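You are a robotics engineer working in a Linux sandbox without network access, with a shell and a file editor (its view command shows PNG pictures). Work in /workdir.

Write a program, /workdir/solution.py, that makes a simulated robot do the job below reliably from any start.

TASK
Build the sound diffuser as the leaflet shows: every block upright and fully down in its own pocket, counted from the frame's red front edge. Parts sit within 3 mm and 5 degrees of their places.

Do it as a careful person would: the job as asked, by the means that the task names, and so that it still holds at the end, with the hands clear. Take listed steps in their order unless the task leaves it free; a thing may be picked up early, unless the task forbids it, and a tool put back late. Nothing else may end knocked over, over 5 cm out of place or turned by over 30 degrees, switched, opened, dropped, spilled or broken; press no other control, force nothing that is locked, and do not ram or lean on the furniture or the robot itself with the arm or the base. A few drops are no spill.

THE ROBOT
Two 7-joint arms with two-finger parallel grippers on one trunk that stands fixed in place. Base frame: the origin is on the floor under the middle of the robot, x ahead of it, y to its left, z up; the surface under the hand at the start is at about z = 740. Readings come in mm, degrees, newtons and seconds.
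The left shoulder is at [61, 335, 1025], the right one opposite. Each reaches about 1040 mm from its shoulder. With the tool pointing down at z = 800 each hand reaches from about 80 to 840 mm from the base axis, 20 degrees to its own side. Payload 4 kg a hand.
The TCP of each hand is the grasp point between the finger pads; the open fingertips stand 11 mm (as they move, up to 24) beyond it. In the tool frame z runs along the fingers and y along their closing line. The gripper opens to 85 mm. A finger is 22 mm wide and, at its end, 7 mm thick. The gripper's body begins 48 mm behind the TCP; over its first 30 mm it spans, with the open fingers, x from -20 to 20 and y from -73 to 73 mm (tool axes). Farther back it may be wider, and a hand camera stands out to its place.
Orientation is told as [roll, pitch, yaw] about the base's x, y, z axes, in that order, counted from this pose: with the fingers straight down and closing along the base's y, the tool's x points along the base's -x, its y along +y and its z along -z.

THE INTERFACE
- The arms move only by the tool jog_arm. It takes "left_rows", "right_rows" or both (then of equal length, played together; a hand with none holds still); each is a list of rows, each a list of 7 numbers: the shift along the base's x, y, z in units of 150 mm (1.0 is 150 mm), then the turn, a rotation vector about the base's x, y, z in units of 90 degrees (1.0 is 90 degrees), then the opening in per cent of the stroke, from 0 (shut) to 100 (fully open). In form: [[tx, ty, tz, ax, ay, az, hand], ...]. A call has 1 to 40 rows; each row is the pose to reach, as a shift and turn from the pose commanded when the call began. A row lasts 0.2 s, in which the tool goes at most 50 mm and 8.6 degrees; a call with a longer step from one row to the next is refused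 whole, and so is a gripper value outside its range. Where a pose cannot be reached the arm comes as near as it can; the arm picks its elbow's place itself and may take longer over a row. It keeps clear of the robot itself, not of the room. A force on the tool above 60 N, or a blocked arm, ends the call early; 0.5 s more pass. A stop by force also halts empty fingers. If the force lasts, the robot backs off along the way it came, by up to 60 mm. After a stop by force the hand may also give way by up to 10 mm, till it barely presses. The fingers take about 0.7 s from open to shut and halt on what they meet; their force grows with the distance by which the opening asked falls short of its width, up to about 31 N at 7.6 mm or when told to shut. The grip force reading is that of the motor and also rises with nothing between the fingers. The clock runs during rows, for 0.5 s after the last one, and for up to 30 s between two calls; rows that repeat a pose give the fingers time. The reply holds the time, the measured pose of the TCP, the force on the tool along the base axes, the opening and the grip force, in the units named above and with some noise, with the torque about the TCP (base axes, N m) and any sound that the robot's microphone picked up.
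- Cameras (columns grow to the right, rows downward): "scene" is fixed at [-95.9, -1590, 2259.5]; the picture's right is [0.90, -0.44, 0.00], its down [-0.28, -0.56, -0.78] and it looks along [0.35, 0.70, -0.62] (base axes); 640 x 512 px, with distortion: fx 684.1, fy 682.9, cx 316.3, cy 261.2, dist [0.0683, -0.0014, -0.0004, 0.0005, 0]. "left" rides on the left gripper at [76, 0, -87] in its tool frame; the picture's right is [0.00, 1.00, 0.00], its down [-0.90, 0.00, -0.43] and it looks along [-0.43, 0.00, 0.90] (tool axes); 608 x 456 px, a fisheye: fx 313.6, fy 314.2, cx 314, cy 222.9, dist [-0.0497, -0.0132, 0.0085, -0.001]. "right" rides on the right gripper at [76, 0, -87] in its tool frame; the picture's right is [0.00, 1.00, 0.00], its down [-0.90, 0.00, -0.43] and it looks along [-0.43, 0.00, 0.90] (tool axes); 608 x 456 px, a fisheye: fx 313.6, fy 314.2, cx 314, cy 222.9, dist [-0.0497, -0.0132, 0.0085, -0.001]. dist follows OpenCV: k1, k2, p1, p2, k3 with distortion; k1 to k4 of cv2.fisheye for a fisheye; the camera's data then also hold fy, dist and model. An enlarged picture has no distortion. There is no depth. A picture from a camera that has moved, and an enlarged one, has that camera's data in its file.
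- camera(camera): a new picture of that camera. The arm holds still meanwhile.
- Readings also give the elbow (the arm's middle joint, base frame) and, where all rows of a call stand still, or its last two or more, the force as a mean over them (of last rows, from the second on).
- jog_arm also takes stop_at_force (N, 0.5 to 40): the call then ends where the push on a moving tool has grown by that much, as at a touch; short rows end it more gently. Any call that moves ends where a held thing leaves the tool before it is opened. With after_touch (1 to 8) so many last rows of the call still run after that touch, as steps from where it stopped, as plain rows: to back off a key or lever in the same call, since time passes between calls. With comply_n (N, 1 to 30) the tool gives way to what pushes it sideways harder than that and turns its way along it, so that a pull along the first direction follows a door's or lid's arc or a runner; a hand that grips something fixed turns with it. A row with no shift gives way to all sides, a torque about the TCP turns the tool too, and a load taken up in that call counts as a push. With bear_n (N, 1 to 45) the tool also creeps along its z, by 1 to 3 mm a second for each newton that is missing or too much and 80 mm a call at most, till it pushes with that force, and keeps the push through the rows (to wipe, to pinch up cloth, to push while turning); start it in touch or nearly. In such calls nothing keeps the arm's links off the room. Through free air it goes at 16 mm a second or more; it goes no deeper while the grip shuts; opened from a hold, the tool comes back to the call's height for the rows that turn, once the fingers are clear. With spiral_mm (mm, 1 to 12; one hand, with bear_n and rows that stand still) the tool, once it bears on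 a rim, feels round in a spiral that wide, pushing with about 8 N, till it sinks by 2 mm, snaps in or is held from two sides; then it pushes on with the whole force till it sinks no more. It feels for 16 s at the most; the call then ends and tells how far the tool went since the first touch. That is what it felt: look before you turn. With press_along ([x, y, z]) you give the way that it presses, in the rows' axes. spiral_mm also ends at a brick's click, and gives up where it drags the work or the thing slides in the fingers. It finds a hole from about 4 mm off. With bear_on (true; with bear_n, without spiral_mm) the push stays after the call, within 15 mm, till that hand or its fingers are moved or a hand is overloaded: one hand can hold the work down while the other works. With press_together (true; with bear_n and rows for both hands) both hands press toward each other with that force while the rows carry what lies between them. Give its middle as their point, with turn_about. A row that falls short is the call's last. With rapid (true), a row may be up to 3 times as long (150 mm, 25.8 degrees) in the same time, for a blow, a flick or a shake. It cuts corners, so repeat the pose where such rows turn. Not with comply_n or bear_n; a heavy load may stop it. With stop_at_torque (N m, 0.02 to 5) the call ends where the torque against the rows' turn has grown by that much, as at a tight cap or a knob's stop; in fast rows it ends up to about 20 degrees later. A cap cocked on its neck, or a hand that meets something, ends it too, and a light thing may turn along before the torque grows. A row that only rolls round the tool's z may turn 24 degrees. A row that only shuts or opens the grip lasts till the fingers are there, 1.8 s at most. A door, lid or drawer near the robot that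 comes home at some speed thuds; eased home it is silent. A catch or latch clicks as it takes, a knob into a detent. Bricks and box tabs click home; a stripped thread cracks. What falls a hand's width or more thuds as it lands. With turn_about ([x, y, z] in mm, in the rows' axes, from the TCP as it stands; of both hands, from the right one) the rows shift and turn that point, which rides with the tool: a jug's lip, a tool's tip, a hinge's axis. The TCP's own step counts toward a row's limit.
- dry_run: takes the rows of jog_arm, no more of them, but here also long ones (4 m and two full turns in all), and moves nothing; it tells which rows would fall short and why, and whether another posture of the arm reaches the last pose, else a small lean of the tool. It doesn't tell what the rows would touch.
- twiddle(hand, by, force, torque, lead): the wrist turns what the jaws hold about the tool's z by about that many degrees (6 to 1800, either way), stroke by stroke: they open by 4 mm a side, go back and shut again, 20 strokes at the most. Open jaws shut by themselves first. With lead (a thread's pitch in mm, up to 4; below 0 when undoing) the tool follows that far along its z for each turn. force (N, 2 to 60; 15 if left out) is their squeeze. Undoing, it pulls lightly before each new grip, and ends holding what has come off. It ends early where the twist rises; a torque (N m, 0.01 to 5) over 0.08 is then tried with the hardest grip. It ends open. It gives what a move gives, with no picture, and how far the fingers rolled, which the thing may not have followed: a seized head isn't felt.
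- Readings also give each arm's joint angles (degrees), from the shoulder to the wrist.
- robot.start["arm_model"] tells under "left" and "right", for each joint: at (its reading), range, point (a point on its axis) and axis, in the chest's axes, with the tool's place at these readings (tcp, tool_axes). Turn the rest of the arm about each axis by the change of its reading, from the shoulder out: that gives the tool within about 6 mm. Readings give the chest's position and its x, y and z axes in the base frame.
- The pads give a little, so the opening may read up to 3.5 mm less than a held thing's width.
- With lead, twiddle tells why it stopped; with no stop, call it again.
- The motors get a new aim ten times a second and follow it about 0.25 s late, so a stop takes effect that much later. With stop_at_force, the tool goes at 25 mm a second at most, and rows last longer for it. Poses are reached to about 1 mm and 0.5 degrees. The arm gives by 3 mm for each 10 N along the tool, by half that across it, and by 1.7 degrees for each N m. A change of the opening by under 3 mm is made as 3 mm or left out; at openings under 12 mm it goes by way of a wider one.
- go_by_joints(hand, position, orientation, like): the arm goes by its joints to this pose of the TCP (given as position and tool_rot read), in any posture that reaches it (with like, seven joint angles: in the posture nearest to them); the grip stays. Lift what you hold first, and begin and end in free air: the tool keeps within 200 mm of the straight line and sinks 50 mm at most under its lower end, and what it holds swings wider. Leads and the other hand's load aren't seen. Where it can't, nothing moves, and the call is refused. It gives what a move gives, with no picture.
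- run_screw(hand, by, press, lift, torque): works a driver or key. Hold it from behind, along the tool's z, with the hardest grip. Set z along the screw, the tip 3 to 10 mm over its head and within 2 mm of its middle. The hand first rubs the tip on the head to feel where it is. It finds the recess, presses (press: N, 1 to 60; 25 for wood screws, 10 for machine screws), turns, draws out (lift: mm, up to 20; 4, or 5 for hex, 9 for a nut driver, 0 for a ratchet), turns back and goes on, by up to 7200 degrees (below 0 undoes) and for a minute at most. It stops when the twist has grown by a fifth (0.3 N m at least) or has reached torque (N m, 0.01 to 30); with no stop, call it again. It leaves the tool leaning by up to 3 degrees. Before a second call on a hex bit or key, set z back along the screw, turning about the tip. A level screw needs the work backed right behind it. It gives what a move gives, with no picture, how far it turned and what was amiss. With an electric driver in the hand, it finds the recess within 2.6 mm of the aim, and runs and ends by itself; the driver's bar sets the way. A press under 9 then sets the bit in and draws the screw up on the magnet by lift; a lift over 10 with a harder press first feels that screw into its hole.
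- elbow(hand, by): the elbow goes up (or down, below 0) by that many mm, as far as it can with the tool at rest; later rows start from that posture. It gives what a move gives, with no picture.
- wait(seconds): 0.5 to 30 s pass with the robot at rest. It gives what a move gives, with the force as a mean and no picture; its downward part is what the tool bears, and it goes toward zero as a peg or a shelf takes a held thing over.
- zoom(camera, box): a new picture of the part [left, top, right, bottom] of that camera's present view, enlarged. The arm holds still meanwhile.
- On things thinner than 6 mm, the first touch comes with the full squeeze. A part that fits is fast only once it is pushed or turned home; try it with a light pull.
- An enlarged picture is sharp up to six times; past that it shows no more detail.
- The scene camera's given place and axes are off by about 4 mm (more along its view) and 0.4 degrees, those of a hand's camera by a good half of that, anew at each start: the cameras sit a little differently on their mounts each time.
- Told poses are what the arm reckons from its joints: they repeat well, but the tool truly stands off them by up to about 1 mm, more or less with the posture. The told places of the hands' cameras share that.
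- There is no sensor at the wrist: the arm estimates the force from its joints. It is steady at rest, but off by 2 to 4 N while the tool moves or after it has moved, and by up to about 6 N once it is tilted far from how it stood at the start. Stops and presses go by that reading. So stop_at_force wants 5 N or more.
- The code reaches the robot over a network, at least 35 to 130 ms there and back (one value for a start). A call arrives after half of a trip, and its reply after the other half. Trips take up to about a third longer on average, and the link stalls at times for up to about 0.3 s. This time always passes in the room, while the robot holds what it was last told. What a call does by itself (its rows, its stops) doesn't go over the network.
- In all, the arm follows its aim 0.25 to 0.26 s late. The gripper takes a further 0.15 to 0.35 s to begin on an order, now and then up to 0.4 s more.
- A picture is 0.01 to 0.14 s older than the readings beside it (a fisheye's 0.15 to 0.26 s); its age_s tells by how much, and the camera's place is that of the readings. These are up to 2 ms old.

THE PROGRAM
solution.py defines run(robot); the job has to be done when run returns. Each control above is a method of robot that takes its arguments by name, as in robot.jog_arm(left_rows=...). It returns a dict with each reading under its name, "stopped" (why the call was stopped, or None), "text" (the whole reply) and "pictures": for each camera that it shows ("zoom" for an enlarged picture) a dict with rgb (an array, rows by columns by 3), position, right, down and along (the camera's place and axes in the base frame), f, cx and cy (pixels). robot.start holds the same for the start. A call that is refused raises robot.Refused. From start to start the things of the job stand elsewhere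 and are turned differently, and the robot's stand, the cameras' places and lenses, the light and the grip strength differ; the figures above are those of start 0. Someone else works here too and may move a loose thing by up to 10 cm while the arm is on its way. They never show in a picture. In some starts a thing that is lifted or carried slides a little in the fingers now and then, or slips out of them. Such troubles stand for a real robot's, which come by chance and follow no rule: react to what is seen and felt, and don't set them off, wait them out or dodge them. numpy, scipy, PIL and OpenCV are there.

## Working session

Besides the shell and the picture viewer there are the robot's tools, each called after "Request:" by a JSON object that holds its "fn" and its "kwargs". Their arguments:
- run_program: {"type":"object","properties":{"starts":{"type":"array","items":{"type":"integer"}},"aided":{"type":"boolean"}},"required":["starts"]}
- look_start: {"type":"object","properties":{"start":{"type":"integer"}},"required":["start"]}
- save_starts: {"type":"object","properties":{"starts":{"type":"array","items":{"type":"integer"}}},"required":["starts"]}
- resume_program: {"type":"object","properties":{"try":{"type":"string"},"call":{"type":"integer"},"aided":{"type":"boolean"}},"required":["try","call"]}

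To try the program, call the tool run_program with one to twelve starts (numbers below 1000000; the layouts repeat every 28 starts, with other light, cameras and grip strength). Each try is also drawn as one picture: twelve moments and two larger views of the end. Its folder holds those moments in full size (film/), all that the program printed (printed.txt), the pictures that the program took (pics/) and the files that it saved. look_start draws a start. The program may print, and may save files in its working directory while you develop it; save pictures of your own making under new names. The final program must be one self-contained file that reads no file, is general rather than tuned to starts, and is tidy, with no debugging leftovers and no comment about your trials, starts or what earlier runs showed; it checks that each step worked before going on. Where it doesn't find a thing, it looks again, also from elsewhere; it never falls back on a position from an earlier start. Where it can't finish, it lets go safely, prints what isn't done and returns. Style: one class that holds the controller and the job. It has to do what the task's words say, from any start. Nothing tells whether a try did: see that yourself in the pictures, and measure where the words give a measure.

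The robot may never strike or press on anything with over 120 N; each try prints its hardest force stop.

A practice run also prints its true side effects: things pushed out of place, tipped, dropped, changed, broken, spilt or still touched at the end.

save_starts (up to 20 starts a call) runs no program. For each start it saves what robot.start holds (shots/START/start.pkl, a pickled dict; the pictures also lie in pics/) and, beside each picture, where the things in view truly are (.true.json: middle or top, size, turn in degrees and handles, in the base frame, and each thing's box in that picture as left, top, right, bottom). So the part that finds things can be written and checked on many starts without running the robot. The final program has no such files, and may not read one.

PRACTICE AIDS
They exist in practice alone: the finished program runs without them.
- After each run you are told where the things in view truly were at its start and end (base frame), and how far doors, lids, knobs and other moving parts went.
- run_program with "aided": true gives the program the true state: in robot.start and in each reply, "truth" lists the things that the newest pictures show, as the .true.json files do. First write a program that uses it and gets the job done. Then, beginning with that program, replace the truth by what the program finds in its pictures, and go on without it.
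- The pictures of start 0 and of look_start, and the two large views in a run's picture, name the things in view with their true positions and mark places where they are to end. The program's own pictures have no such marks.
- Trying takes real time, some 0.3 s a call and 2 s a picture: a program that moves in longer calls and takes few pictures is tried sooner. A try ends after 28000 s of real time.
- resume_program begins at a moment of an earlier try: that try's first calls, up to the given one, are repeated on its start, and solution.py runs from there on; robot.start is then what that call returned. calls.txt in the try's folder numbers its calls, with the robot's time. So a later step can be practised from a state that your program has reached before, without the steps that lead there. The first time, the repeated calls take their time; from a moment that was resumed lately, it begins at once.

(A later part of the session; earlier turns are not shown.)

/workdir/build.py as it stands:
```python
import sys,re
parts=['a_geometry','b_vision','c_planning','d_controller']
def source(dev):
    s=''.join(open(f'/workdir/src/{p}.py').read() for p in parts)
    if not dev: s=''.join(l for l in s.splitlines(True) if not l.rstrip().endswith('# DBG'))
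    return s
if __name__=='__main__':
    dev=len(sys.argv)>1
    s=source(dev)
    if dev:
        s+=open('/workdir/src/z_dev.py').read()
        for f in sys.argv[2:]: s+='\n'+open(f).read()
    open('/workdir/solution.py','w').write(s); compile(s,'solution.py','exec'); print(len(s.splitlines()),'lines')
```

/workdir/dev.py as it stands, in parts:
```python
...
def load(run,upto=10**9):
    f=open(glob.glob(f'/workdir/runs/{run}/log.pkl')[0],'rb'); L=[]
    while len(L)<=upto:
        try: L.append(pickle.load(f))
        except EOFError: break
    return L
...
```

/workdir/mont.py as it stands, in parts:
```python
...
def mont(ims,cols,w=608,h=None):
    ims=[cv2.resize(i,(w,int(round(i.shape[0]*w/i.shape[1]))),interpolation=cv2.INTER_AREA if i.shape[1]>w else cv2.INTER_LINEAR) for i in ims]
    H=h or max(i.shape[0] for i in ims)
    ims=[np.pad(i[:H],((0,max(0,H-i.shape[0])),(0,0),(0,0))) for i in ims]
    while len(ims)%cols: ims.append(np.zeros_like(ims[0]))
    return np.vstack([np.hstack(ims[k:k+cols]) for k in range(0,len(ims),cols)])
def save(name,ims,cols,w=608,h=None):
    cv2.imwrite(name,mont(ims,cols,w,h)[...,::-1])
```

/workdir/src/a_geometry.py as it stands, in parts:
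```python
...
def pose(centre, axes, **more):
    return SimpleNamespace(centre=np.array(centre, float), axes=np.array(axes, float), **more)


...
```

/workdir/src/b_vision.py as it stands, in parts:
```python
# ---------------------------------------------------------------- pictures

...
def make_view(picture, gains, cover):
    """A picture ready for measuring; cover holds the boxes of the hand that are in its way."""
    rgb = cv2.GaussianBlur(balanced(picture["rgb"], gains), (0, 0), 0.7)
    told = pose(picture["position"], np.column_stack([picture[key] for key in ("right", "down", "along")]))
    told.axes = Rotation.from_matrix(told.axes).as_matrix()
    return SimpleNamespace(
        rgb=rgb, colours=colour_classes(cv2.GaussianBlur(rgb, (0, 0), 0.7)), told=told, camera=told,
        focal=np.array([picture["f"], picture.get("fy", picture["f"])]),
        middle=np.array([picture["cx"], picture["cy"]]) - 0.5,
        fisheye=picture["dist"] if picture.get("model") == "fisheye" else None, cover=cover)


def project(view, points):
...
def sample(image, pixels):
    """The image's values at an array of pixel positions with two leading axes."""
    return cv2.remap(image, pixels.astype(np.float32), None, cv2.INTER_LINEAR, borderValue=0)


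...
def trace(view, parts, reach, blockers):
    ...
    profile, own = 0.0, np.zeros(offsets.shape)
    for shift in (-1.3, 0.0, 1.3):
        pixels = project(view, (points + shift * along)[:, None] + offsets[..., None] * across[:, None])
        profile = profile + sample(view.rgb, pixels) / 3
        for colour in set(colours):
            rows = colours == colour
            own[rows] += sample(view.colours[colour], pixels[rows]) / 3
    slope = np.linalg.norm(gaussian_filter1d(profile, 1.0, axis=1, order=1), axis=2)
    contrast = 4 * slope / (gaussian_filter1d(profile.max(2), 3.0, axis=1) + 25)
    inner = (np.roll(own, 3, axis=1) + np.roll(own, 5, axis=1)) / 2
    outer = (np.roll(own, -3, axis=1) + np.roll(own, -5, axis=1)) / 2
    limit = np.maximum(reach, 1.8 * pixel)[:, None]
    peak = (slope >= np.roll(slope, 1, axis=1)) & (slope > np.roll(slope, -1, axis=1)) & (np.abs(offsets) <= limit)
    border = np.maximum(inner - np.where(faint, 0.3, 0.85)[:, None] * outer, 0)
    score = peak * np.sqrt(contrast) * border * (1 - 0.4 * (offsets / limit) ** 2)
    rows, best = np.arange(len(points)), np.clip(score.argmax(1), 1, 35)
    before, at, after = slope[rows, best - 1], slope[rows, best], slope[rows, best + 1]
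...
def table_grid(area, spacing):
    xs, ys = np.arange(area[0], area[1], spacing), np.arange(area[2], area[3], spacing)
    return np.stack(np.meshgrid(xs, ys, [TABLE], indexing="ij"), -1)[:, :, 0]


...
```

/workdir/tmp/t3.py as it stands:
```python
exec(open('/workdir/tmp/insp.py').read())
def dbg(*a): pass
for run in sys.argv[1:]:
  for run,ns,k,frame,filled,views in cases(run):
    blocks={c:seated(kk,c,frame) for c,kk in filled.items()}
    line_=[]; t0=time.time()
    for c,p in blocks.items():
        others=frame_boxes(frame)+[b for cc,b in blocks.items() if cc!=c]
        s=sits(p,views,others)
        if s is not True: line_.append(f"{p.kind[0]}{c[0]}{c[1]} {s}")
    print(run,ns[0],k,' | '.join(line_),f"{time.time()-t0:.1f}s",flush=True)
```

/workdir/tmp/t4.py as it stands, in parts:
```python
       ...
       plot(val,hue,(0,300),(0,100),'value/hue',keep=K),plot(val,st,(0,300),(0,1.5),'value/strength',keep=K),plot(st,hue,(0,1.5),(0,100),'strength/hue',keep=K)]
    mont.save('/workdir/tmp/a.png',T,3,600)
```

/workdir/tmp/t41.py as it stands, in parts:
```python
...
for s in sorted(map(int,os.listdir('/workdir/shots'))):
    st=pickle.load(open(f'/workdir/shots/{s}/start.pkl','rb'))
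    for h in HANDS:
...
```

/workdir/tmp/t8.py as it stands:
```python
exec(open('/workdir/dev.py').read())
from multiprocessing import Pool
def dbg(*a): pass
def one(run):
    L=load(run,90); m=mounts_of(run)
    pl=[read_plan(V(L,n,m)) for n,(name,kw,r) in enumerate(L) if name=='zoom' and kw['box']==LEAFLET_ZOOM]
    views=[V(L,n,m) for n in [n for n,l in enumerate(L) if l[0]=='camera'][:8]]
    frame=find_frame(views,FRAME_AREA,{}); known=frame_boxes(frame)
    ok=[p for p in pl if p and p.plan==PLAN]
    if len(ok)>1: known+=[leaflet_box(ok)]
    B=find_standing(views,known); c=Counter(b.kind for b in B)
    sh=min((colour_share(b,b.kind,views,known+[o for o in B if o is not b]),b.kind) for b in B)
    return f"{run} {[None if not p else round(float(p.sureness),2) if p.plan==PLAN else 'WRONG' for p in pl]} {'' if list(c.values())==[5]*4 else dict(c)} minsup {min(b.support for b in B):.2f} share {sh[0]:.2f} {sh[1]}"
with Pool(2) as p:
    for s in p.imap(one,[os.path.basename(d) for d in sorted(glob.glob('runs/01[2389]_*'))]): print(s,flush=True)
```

Request:
{"fn": "save_starts", "kwargs": {"starts": [196,197,198,199,200,201,202,203,204,205,206,207,208,209,224,225,226,227,228,229]}}

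```text
shots/196: start.pkl, pics/000_scene.true.json, pics/000_right.true.json, pics/000_left.true.json
shots/197: start.pkl, pics/000_scene.true.json, pics/000_right.true.json, pics/000_left.true.json
shots/198: start.pkl, pics/000_scene.true.json, pics/000_right.true.json, pics/000_left.true.json
shots/199: start.pkl, pics/000_scene.true.json, pics/000_right.true.json, pics/000_left.true.json
shots/200: start.pkl, pics/000_scene.true.json, pics/000_right.true.json, pics/000_left.true.json
shots/201: start.pkl, pics/000_scene.true.json, pics/000_right.true.json, pics/000_left.true.json
shots/202: start.pkl, pics/000_scene.true.json, pics/000_right.true.json, pics/000_left.true.json
shots/203: start.pkl, pics/000_scene.true.json, pics/000_right.true.json, pics/000_left.true.json
shots/204: start.pkl, pics/000_scene.true.json, pics/000_right.true.json, pics/000_left.true.json
shots/205: start.pkl, pics/000_scene.true.json, pics/000_right.true.json, pics/000_left.true.json
shots/206: start.pkl, pics/000_scene.true.json, pics/000_right.true.json, pics/000_left.true.json
shots/207: start.pkl, pics/000_scene.true.json, pics/000_right.true.json, pics/000_left.true.json
shots/208: start.pkl, pics/000_scene.true.json, pics/000_right.true.json, pics/000_left.true.json
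shots/209: start.pkl, pics/000_scene.true.json, pics/000_right.true.json, pics/000_left.true.json
shots/224: start.pkl, pics/000_scene.true.json, pics/000_right.true.json, pics/000_left.true.json
shots/225: start.pkl, pics/000_scene.true.json, pics/000_right.true.json, pics/000_left.true.json
shots/226: start.pkl, pics/000_scene.true.json, pics/000_right.true.json, pics/000_left.true.json
shots/227: start.pkl, pics/000_scene.true.json, pics/000_right.true.json, pics/000_left.true.json
shots/228: start.pkl, pics/000_scene.true.json, pics/000_right.true.json, pics/000_left.true.json
shots/229: start.pkl, pics/000_scene.true.json, pics/000_right.true.json, pics/000_left.true.json
```

Request:
{"fn": "save_starts", "kwargs": {"starts": [230,231,232,233,234,235,236,237,252,253,254,255,256,257,258,259,260,261,262,263]}}

```text
shots/230: start.pkl, pics/000_scene.true.json, pics/000_right.true.json, pics/000_left.true.json
shots/231: start.pkl, pics/000_scene.true.json, pics/000_right.true.json, pics/000_left.true.json
shots/232: start.pkl, pics/000_scene.true.json, pics/000_right.true.json, pics/000_left.true.json
shots/233: start.pkl, pics/000_scene.true.json, pics/000_right.true.json, pics/000_left.true.json
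shots/234: start.pkl, pics/000_scene.true.json, pics/000_right.true.json, pics/000_left.true.json
shots/235: start.pkl, pics/000_scene.true.json, pics/000_right.true.json, pics/000_left.true.json
shots/236: start.pkl, pics/000_scene.true.json, pics/000_right.true.json, pics/000_left.true.json
shots/237: start.pkl, pics/000_scene.true.json, pics/000_right.true.json, pics/000_left.true.json
shots/252: start.pkl, pics/000_scene.true.json, pics/000_right.true.json, pics/000_left.true.json
shots/253: start.pkl, pics/000_scene.true.json, pics/000_right.true.json, pics/000_left.true.json
shots/254: start.pkl, pics/000_scene.true.json, pics/000_right.true.json, pics/000_left.true.json
shots/255: start.pkl, pics/000_scene.true.json, pics/000_right.true.json, pics/000_left.true.json
shots/256: start.pkl, pics/000_scene.true.json, pics/000_right.true.json, pics/000_left.true.json
shots/257: start.pkl, pics/000_scene.true.json, pics/000_right.true.json, pics/000_left.true.json
shots/258: start.pkl, pics/000_scene.true.json, pics/000_right.true.json, pics/000_left.true.json
shots/259: start.pkl, pics/000_scene.true.json, pics/000_right.true.json, pics/000_left.true.json
shots/260: start.pkl, pics/000_scene.true.json, pics/000_right.true.json, pics/000_left.true.json
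shots/261: start.pkl, pics/000_scene.true.json, pics/000_right.true.json, pics/000_left.true.json
shots/262: start.pkl, pics/000_scene.true.json, pics/000_right.true.json, pics/000_left.true.json
shots/263: start.pkl, pics/000_scene.true.json, pics/000_right.true.json, pics/000_left.true.json
```

Request:
{"fn": "save_starts", "kwargs": {"starts": [264,265,280,281,282,283,284,285,286,287,288,289,290,291,292,293,308,309,310,311]}}

```text
shots/264: start.pkl, pics/000_scene.true.json, pics/000_right.true.json, pics/000_left.true.json
shots/265: start.pkl, pics/000_scene.true.json, pics/000_right.true.json, pics/000_left.true.json
shots/280: start.pkl, pics/000_scene.true.json, pics/000_right.true.json, pics/000_left.true.json
shots/281: start.pkl, pics/000_scene.true.json, pics/000_right.true.json, pics/000_left.true.json
shots/282: start.pkl, pics/000_scene.true.json, pics/000_right.true.json, pics/000_left.true.json
shots/283: start.pkl, pics/000_scene.true.json, pics/000_right.true.json, pics/000_left.true.json
shots/284: start.pkl, pics/000_scene.true.json, pics/000_right.true.json, pics/000_left.true.json
shots/285: start.pkl, pics/000_scene.true.json, pics/000_right.true.json, pics/000_left.true.json
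shots/286: start.pkl, pics/000_scene.true.json, pics/000_right.true.json, pics/000_left.true.json
shots/287: start.pkl, pics/000_scene.true.json, pics/000_right.true.json, pics/000_left.true.json
shots/288: start.pkl, pics/000_scene.true.json, pics/000_right.true.json, pics/000_left.true.json
shots/289: start.pkl, pics/000_scene.true.json, pics/000_right.true.json, pics/000_left.true.json
shots/290: start.pkl, pics/000_scene.true.json, pics/000_right.true.json, pics/000_left.true.json
shots/291: start.pkl, pics/000_scene.true.json, pics/000_right.true.json, pics/000_left.true.json
shots/292: start.pkl, pics/000_scene.true.json, pics/000_right.true.json, pics/000_left.true.json
shots/293: start.pkl, pics/000_scene.true.json, pics/000_right.true.json, pics/000_left.true.json
shots/308: start.pkl, pics/000_scene.true.json, pics/000_right.true.json, pics/000_left.true.json
shots/309: start.pkl, pics/000_scene.true.json, pics/000_right.true.json, pics/000_left.true.json
shots/310: start.pkl, pics/000_scene.true.json, pics/000_right.true.json, pics/000_left.true.json
shots/311: start.pkl, pics/000_scene.true.json, pics/000_right.true.json, pics/000_left.true.json
```

```bash
cd /workdir; grep -n "glow" src/b_vision.py; cat > tmp/t9.py <<'E'
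exec(open('/workdir/dev.py').read())
import json
rows=[]; ims={}
for s in sorted(map(int,os.listdir('shots'))):
    st=pickle.load(open(f'shots/{s}/start.pkl','rb')); p=st['pictures']['scene']
    told=pose(p['position'],np.column_stack([p[k] for k in('right','down','along')]))
    v=SimpleNamespace(camera=told,focal=np.array([p['f'],p.get('fy',p['f'])]),middle=np.array([p['cx'],p['cy']]),fisheye=None)
    G=table_grid((380,900,-480,480),12).reshape(-1,3); px=project(v,G)
    c=sample(cv2.blur(p['rgb'].astype(np.float32),(3,3)),px[None])[0]; l=np.log(c+4); w=l[:,0]-l[:,2]; r=l[:,0]-l[:,1]
    ok=(c.min(1)>35)&(w<0.2)&(r>-0.2)
    wm=np.median(w[ok]); ok&=w<wm+0.3
    rows.append((s,np.percentile(w[ok],93)-wm,np.percentile(c[ok,1],95),np.percentile(c[ok,1],95)/np.percentile(c[ok,1],30),np.median(c[ok,1])))
    x0,y0=px.min(0).astype(int)-30; x1,y1=px.max(0).astype(int)+30
    ims[s]=cv2.resize(p['rgb'][max(y0-40,0):y1,max(x0,0):x1],(400,340))
R=np.array(rows); pick=[]
for k,name in ((1,'warm'),(2,'bright'),(3,'contrast')):
    o=R[np.argsort(-R[:,k])][:10]; print(name,[(int(a[0]),round(a[k],2)) for a in o],'121/117/28:',[round(R[R[:,0]==s,k][0],2) for s in(121,117,28)]); pick+=[int(a[0]) for a in o if int(a[0]) not in pick][:4]
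o=R[np.argsort(R[:,4])][:8]; print('dark',[(int(a[0]),round(a[4])) for a in o])
T=[]
for s in pick: im=ims[s].copy(); cv2.putText(im,str(s),(8,24),0,.8,(255,255,0),2); T.append(im)
mont.save('/workdir/tmp/a.png',T,4,400)
E
python3 tmp/t9.py | sed 's/np.float64//g'
```

```text
23:    glow = yellowness + 0.16 * np.log((value + 4.0) / 100.0)  # orange and brown overlap where the light leaves it open
27:        "orange": ramp(hue, 22, 30) * ramp(hue, 72, 66) * ramp(redness, 0.3, 0.4) * ramp(glow, 0.36, 0.46),
29:        "brown": (ramp(hue, 15, 25) * ramp(hue, 56, 50) * ramp(redness, 0.12, 0.2) * ramp(glow, 0.58, 0.48)
warm [(149, (0.28)), (143, (0.27)), (226, (0.27)), (68, (0.27)), (89, (0.27)), (31, (0.26)), (37, (0.26)), (205, (0.26)), (140, (0.26)), (36, (0.26))] 121/117/28: [(0.14), (0.09), (0.17)]
bright [(225, (249.29)), (203, (224.08)), (292, (220.61)), (92, (212.85)), (5, (212.63)), (311, (205.69)), (282, (200.32)), (60, (196.74)), (236, (193.02)), (169, (192.64))] 121/117/28: [(119.35), (110.09), (182.27)]
contrast [(225, (2.63)), (113, (2.57)), (255, (2.3)), (141, (2.26)), (282, (2.14)), (97, (2.11)), (292, (2.09)), (115, (2.08)), (202, (2.08)), (92, (2.07))] 121/117/28: [(1.42), (1.38), (1.82)]
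dark [(199, 74), (32, 79), (59, 80), (202, 80), (176, 84), (142, 84), (289, 85), (113, 85)]
```

View /workdir/tmp/a.png

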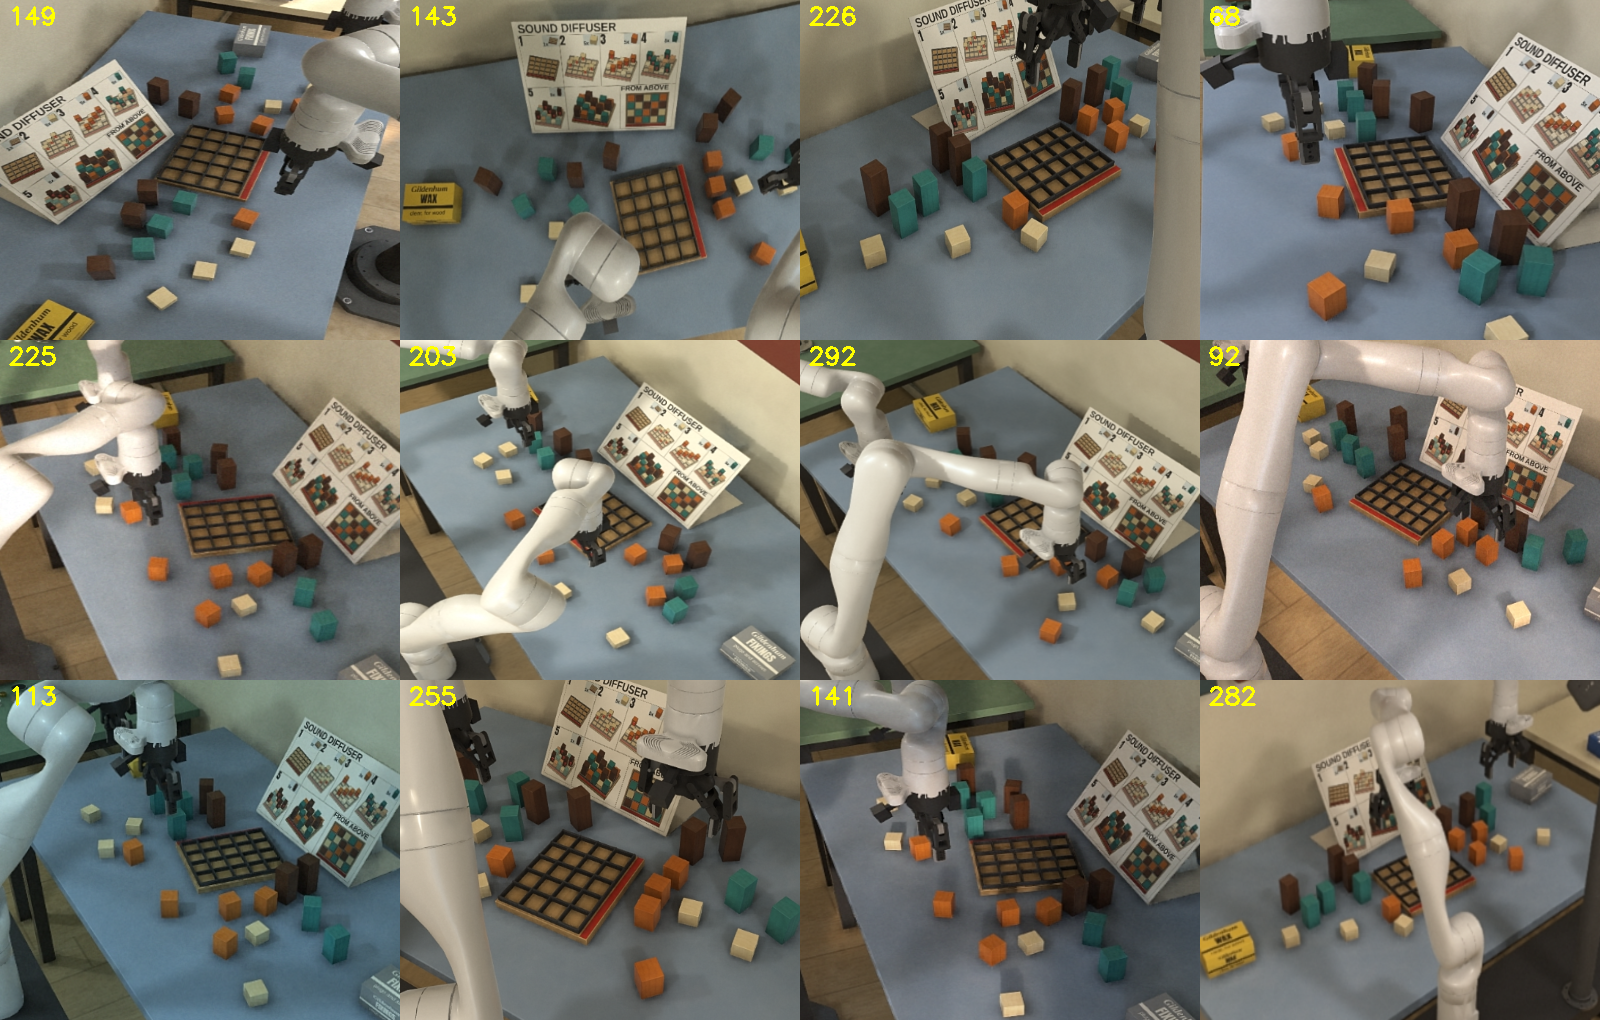

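```bash
cd /workdir; python3 build.py dev
```

```text
1688 lines
```

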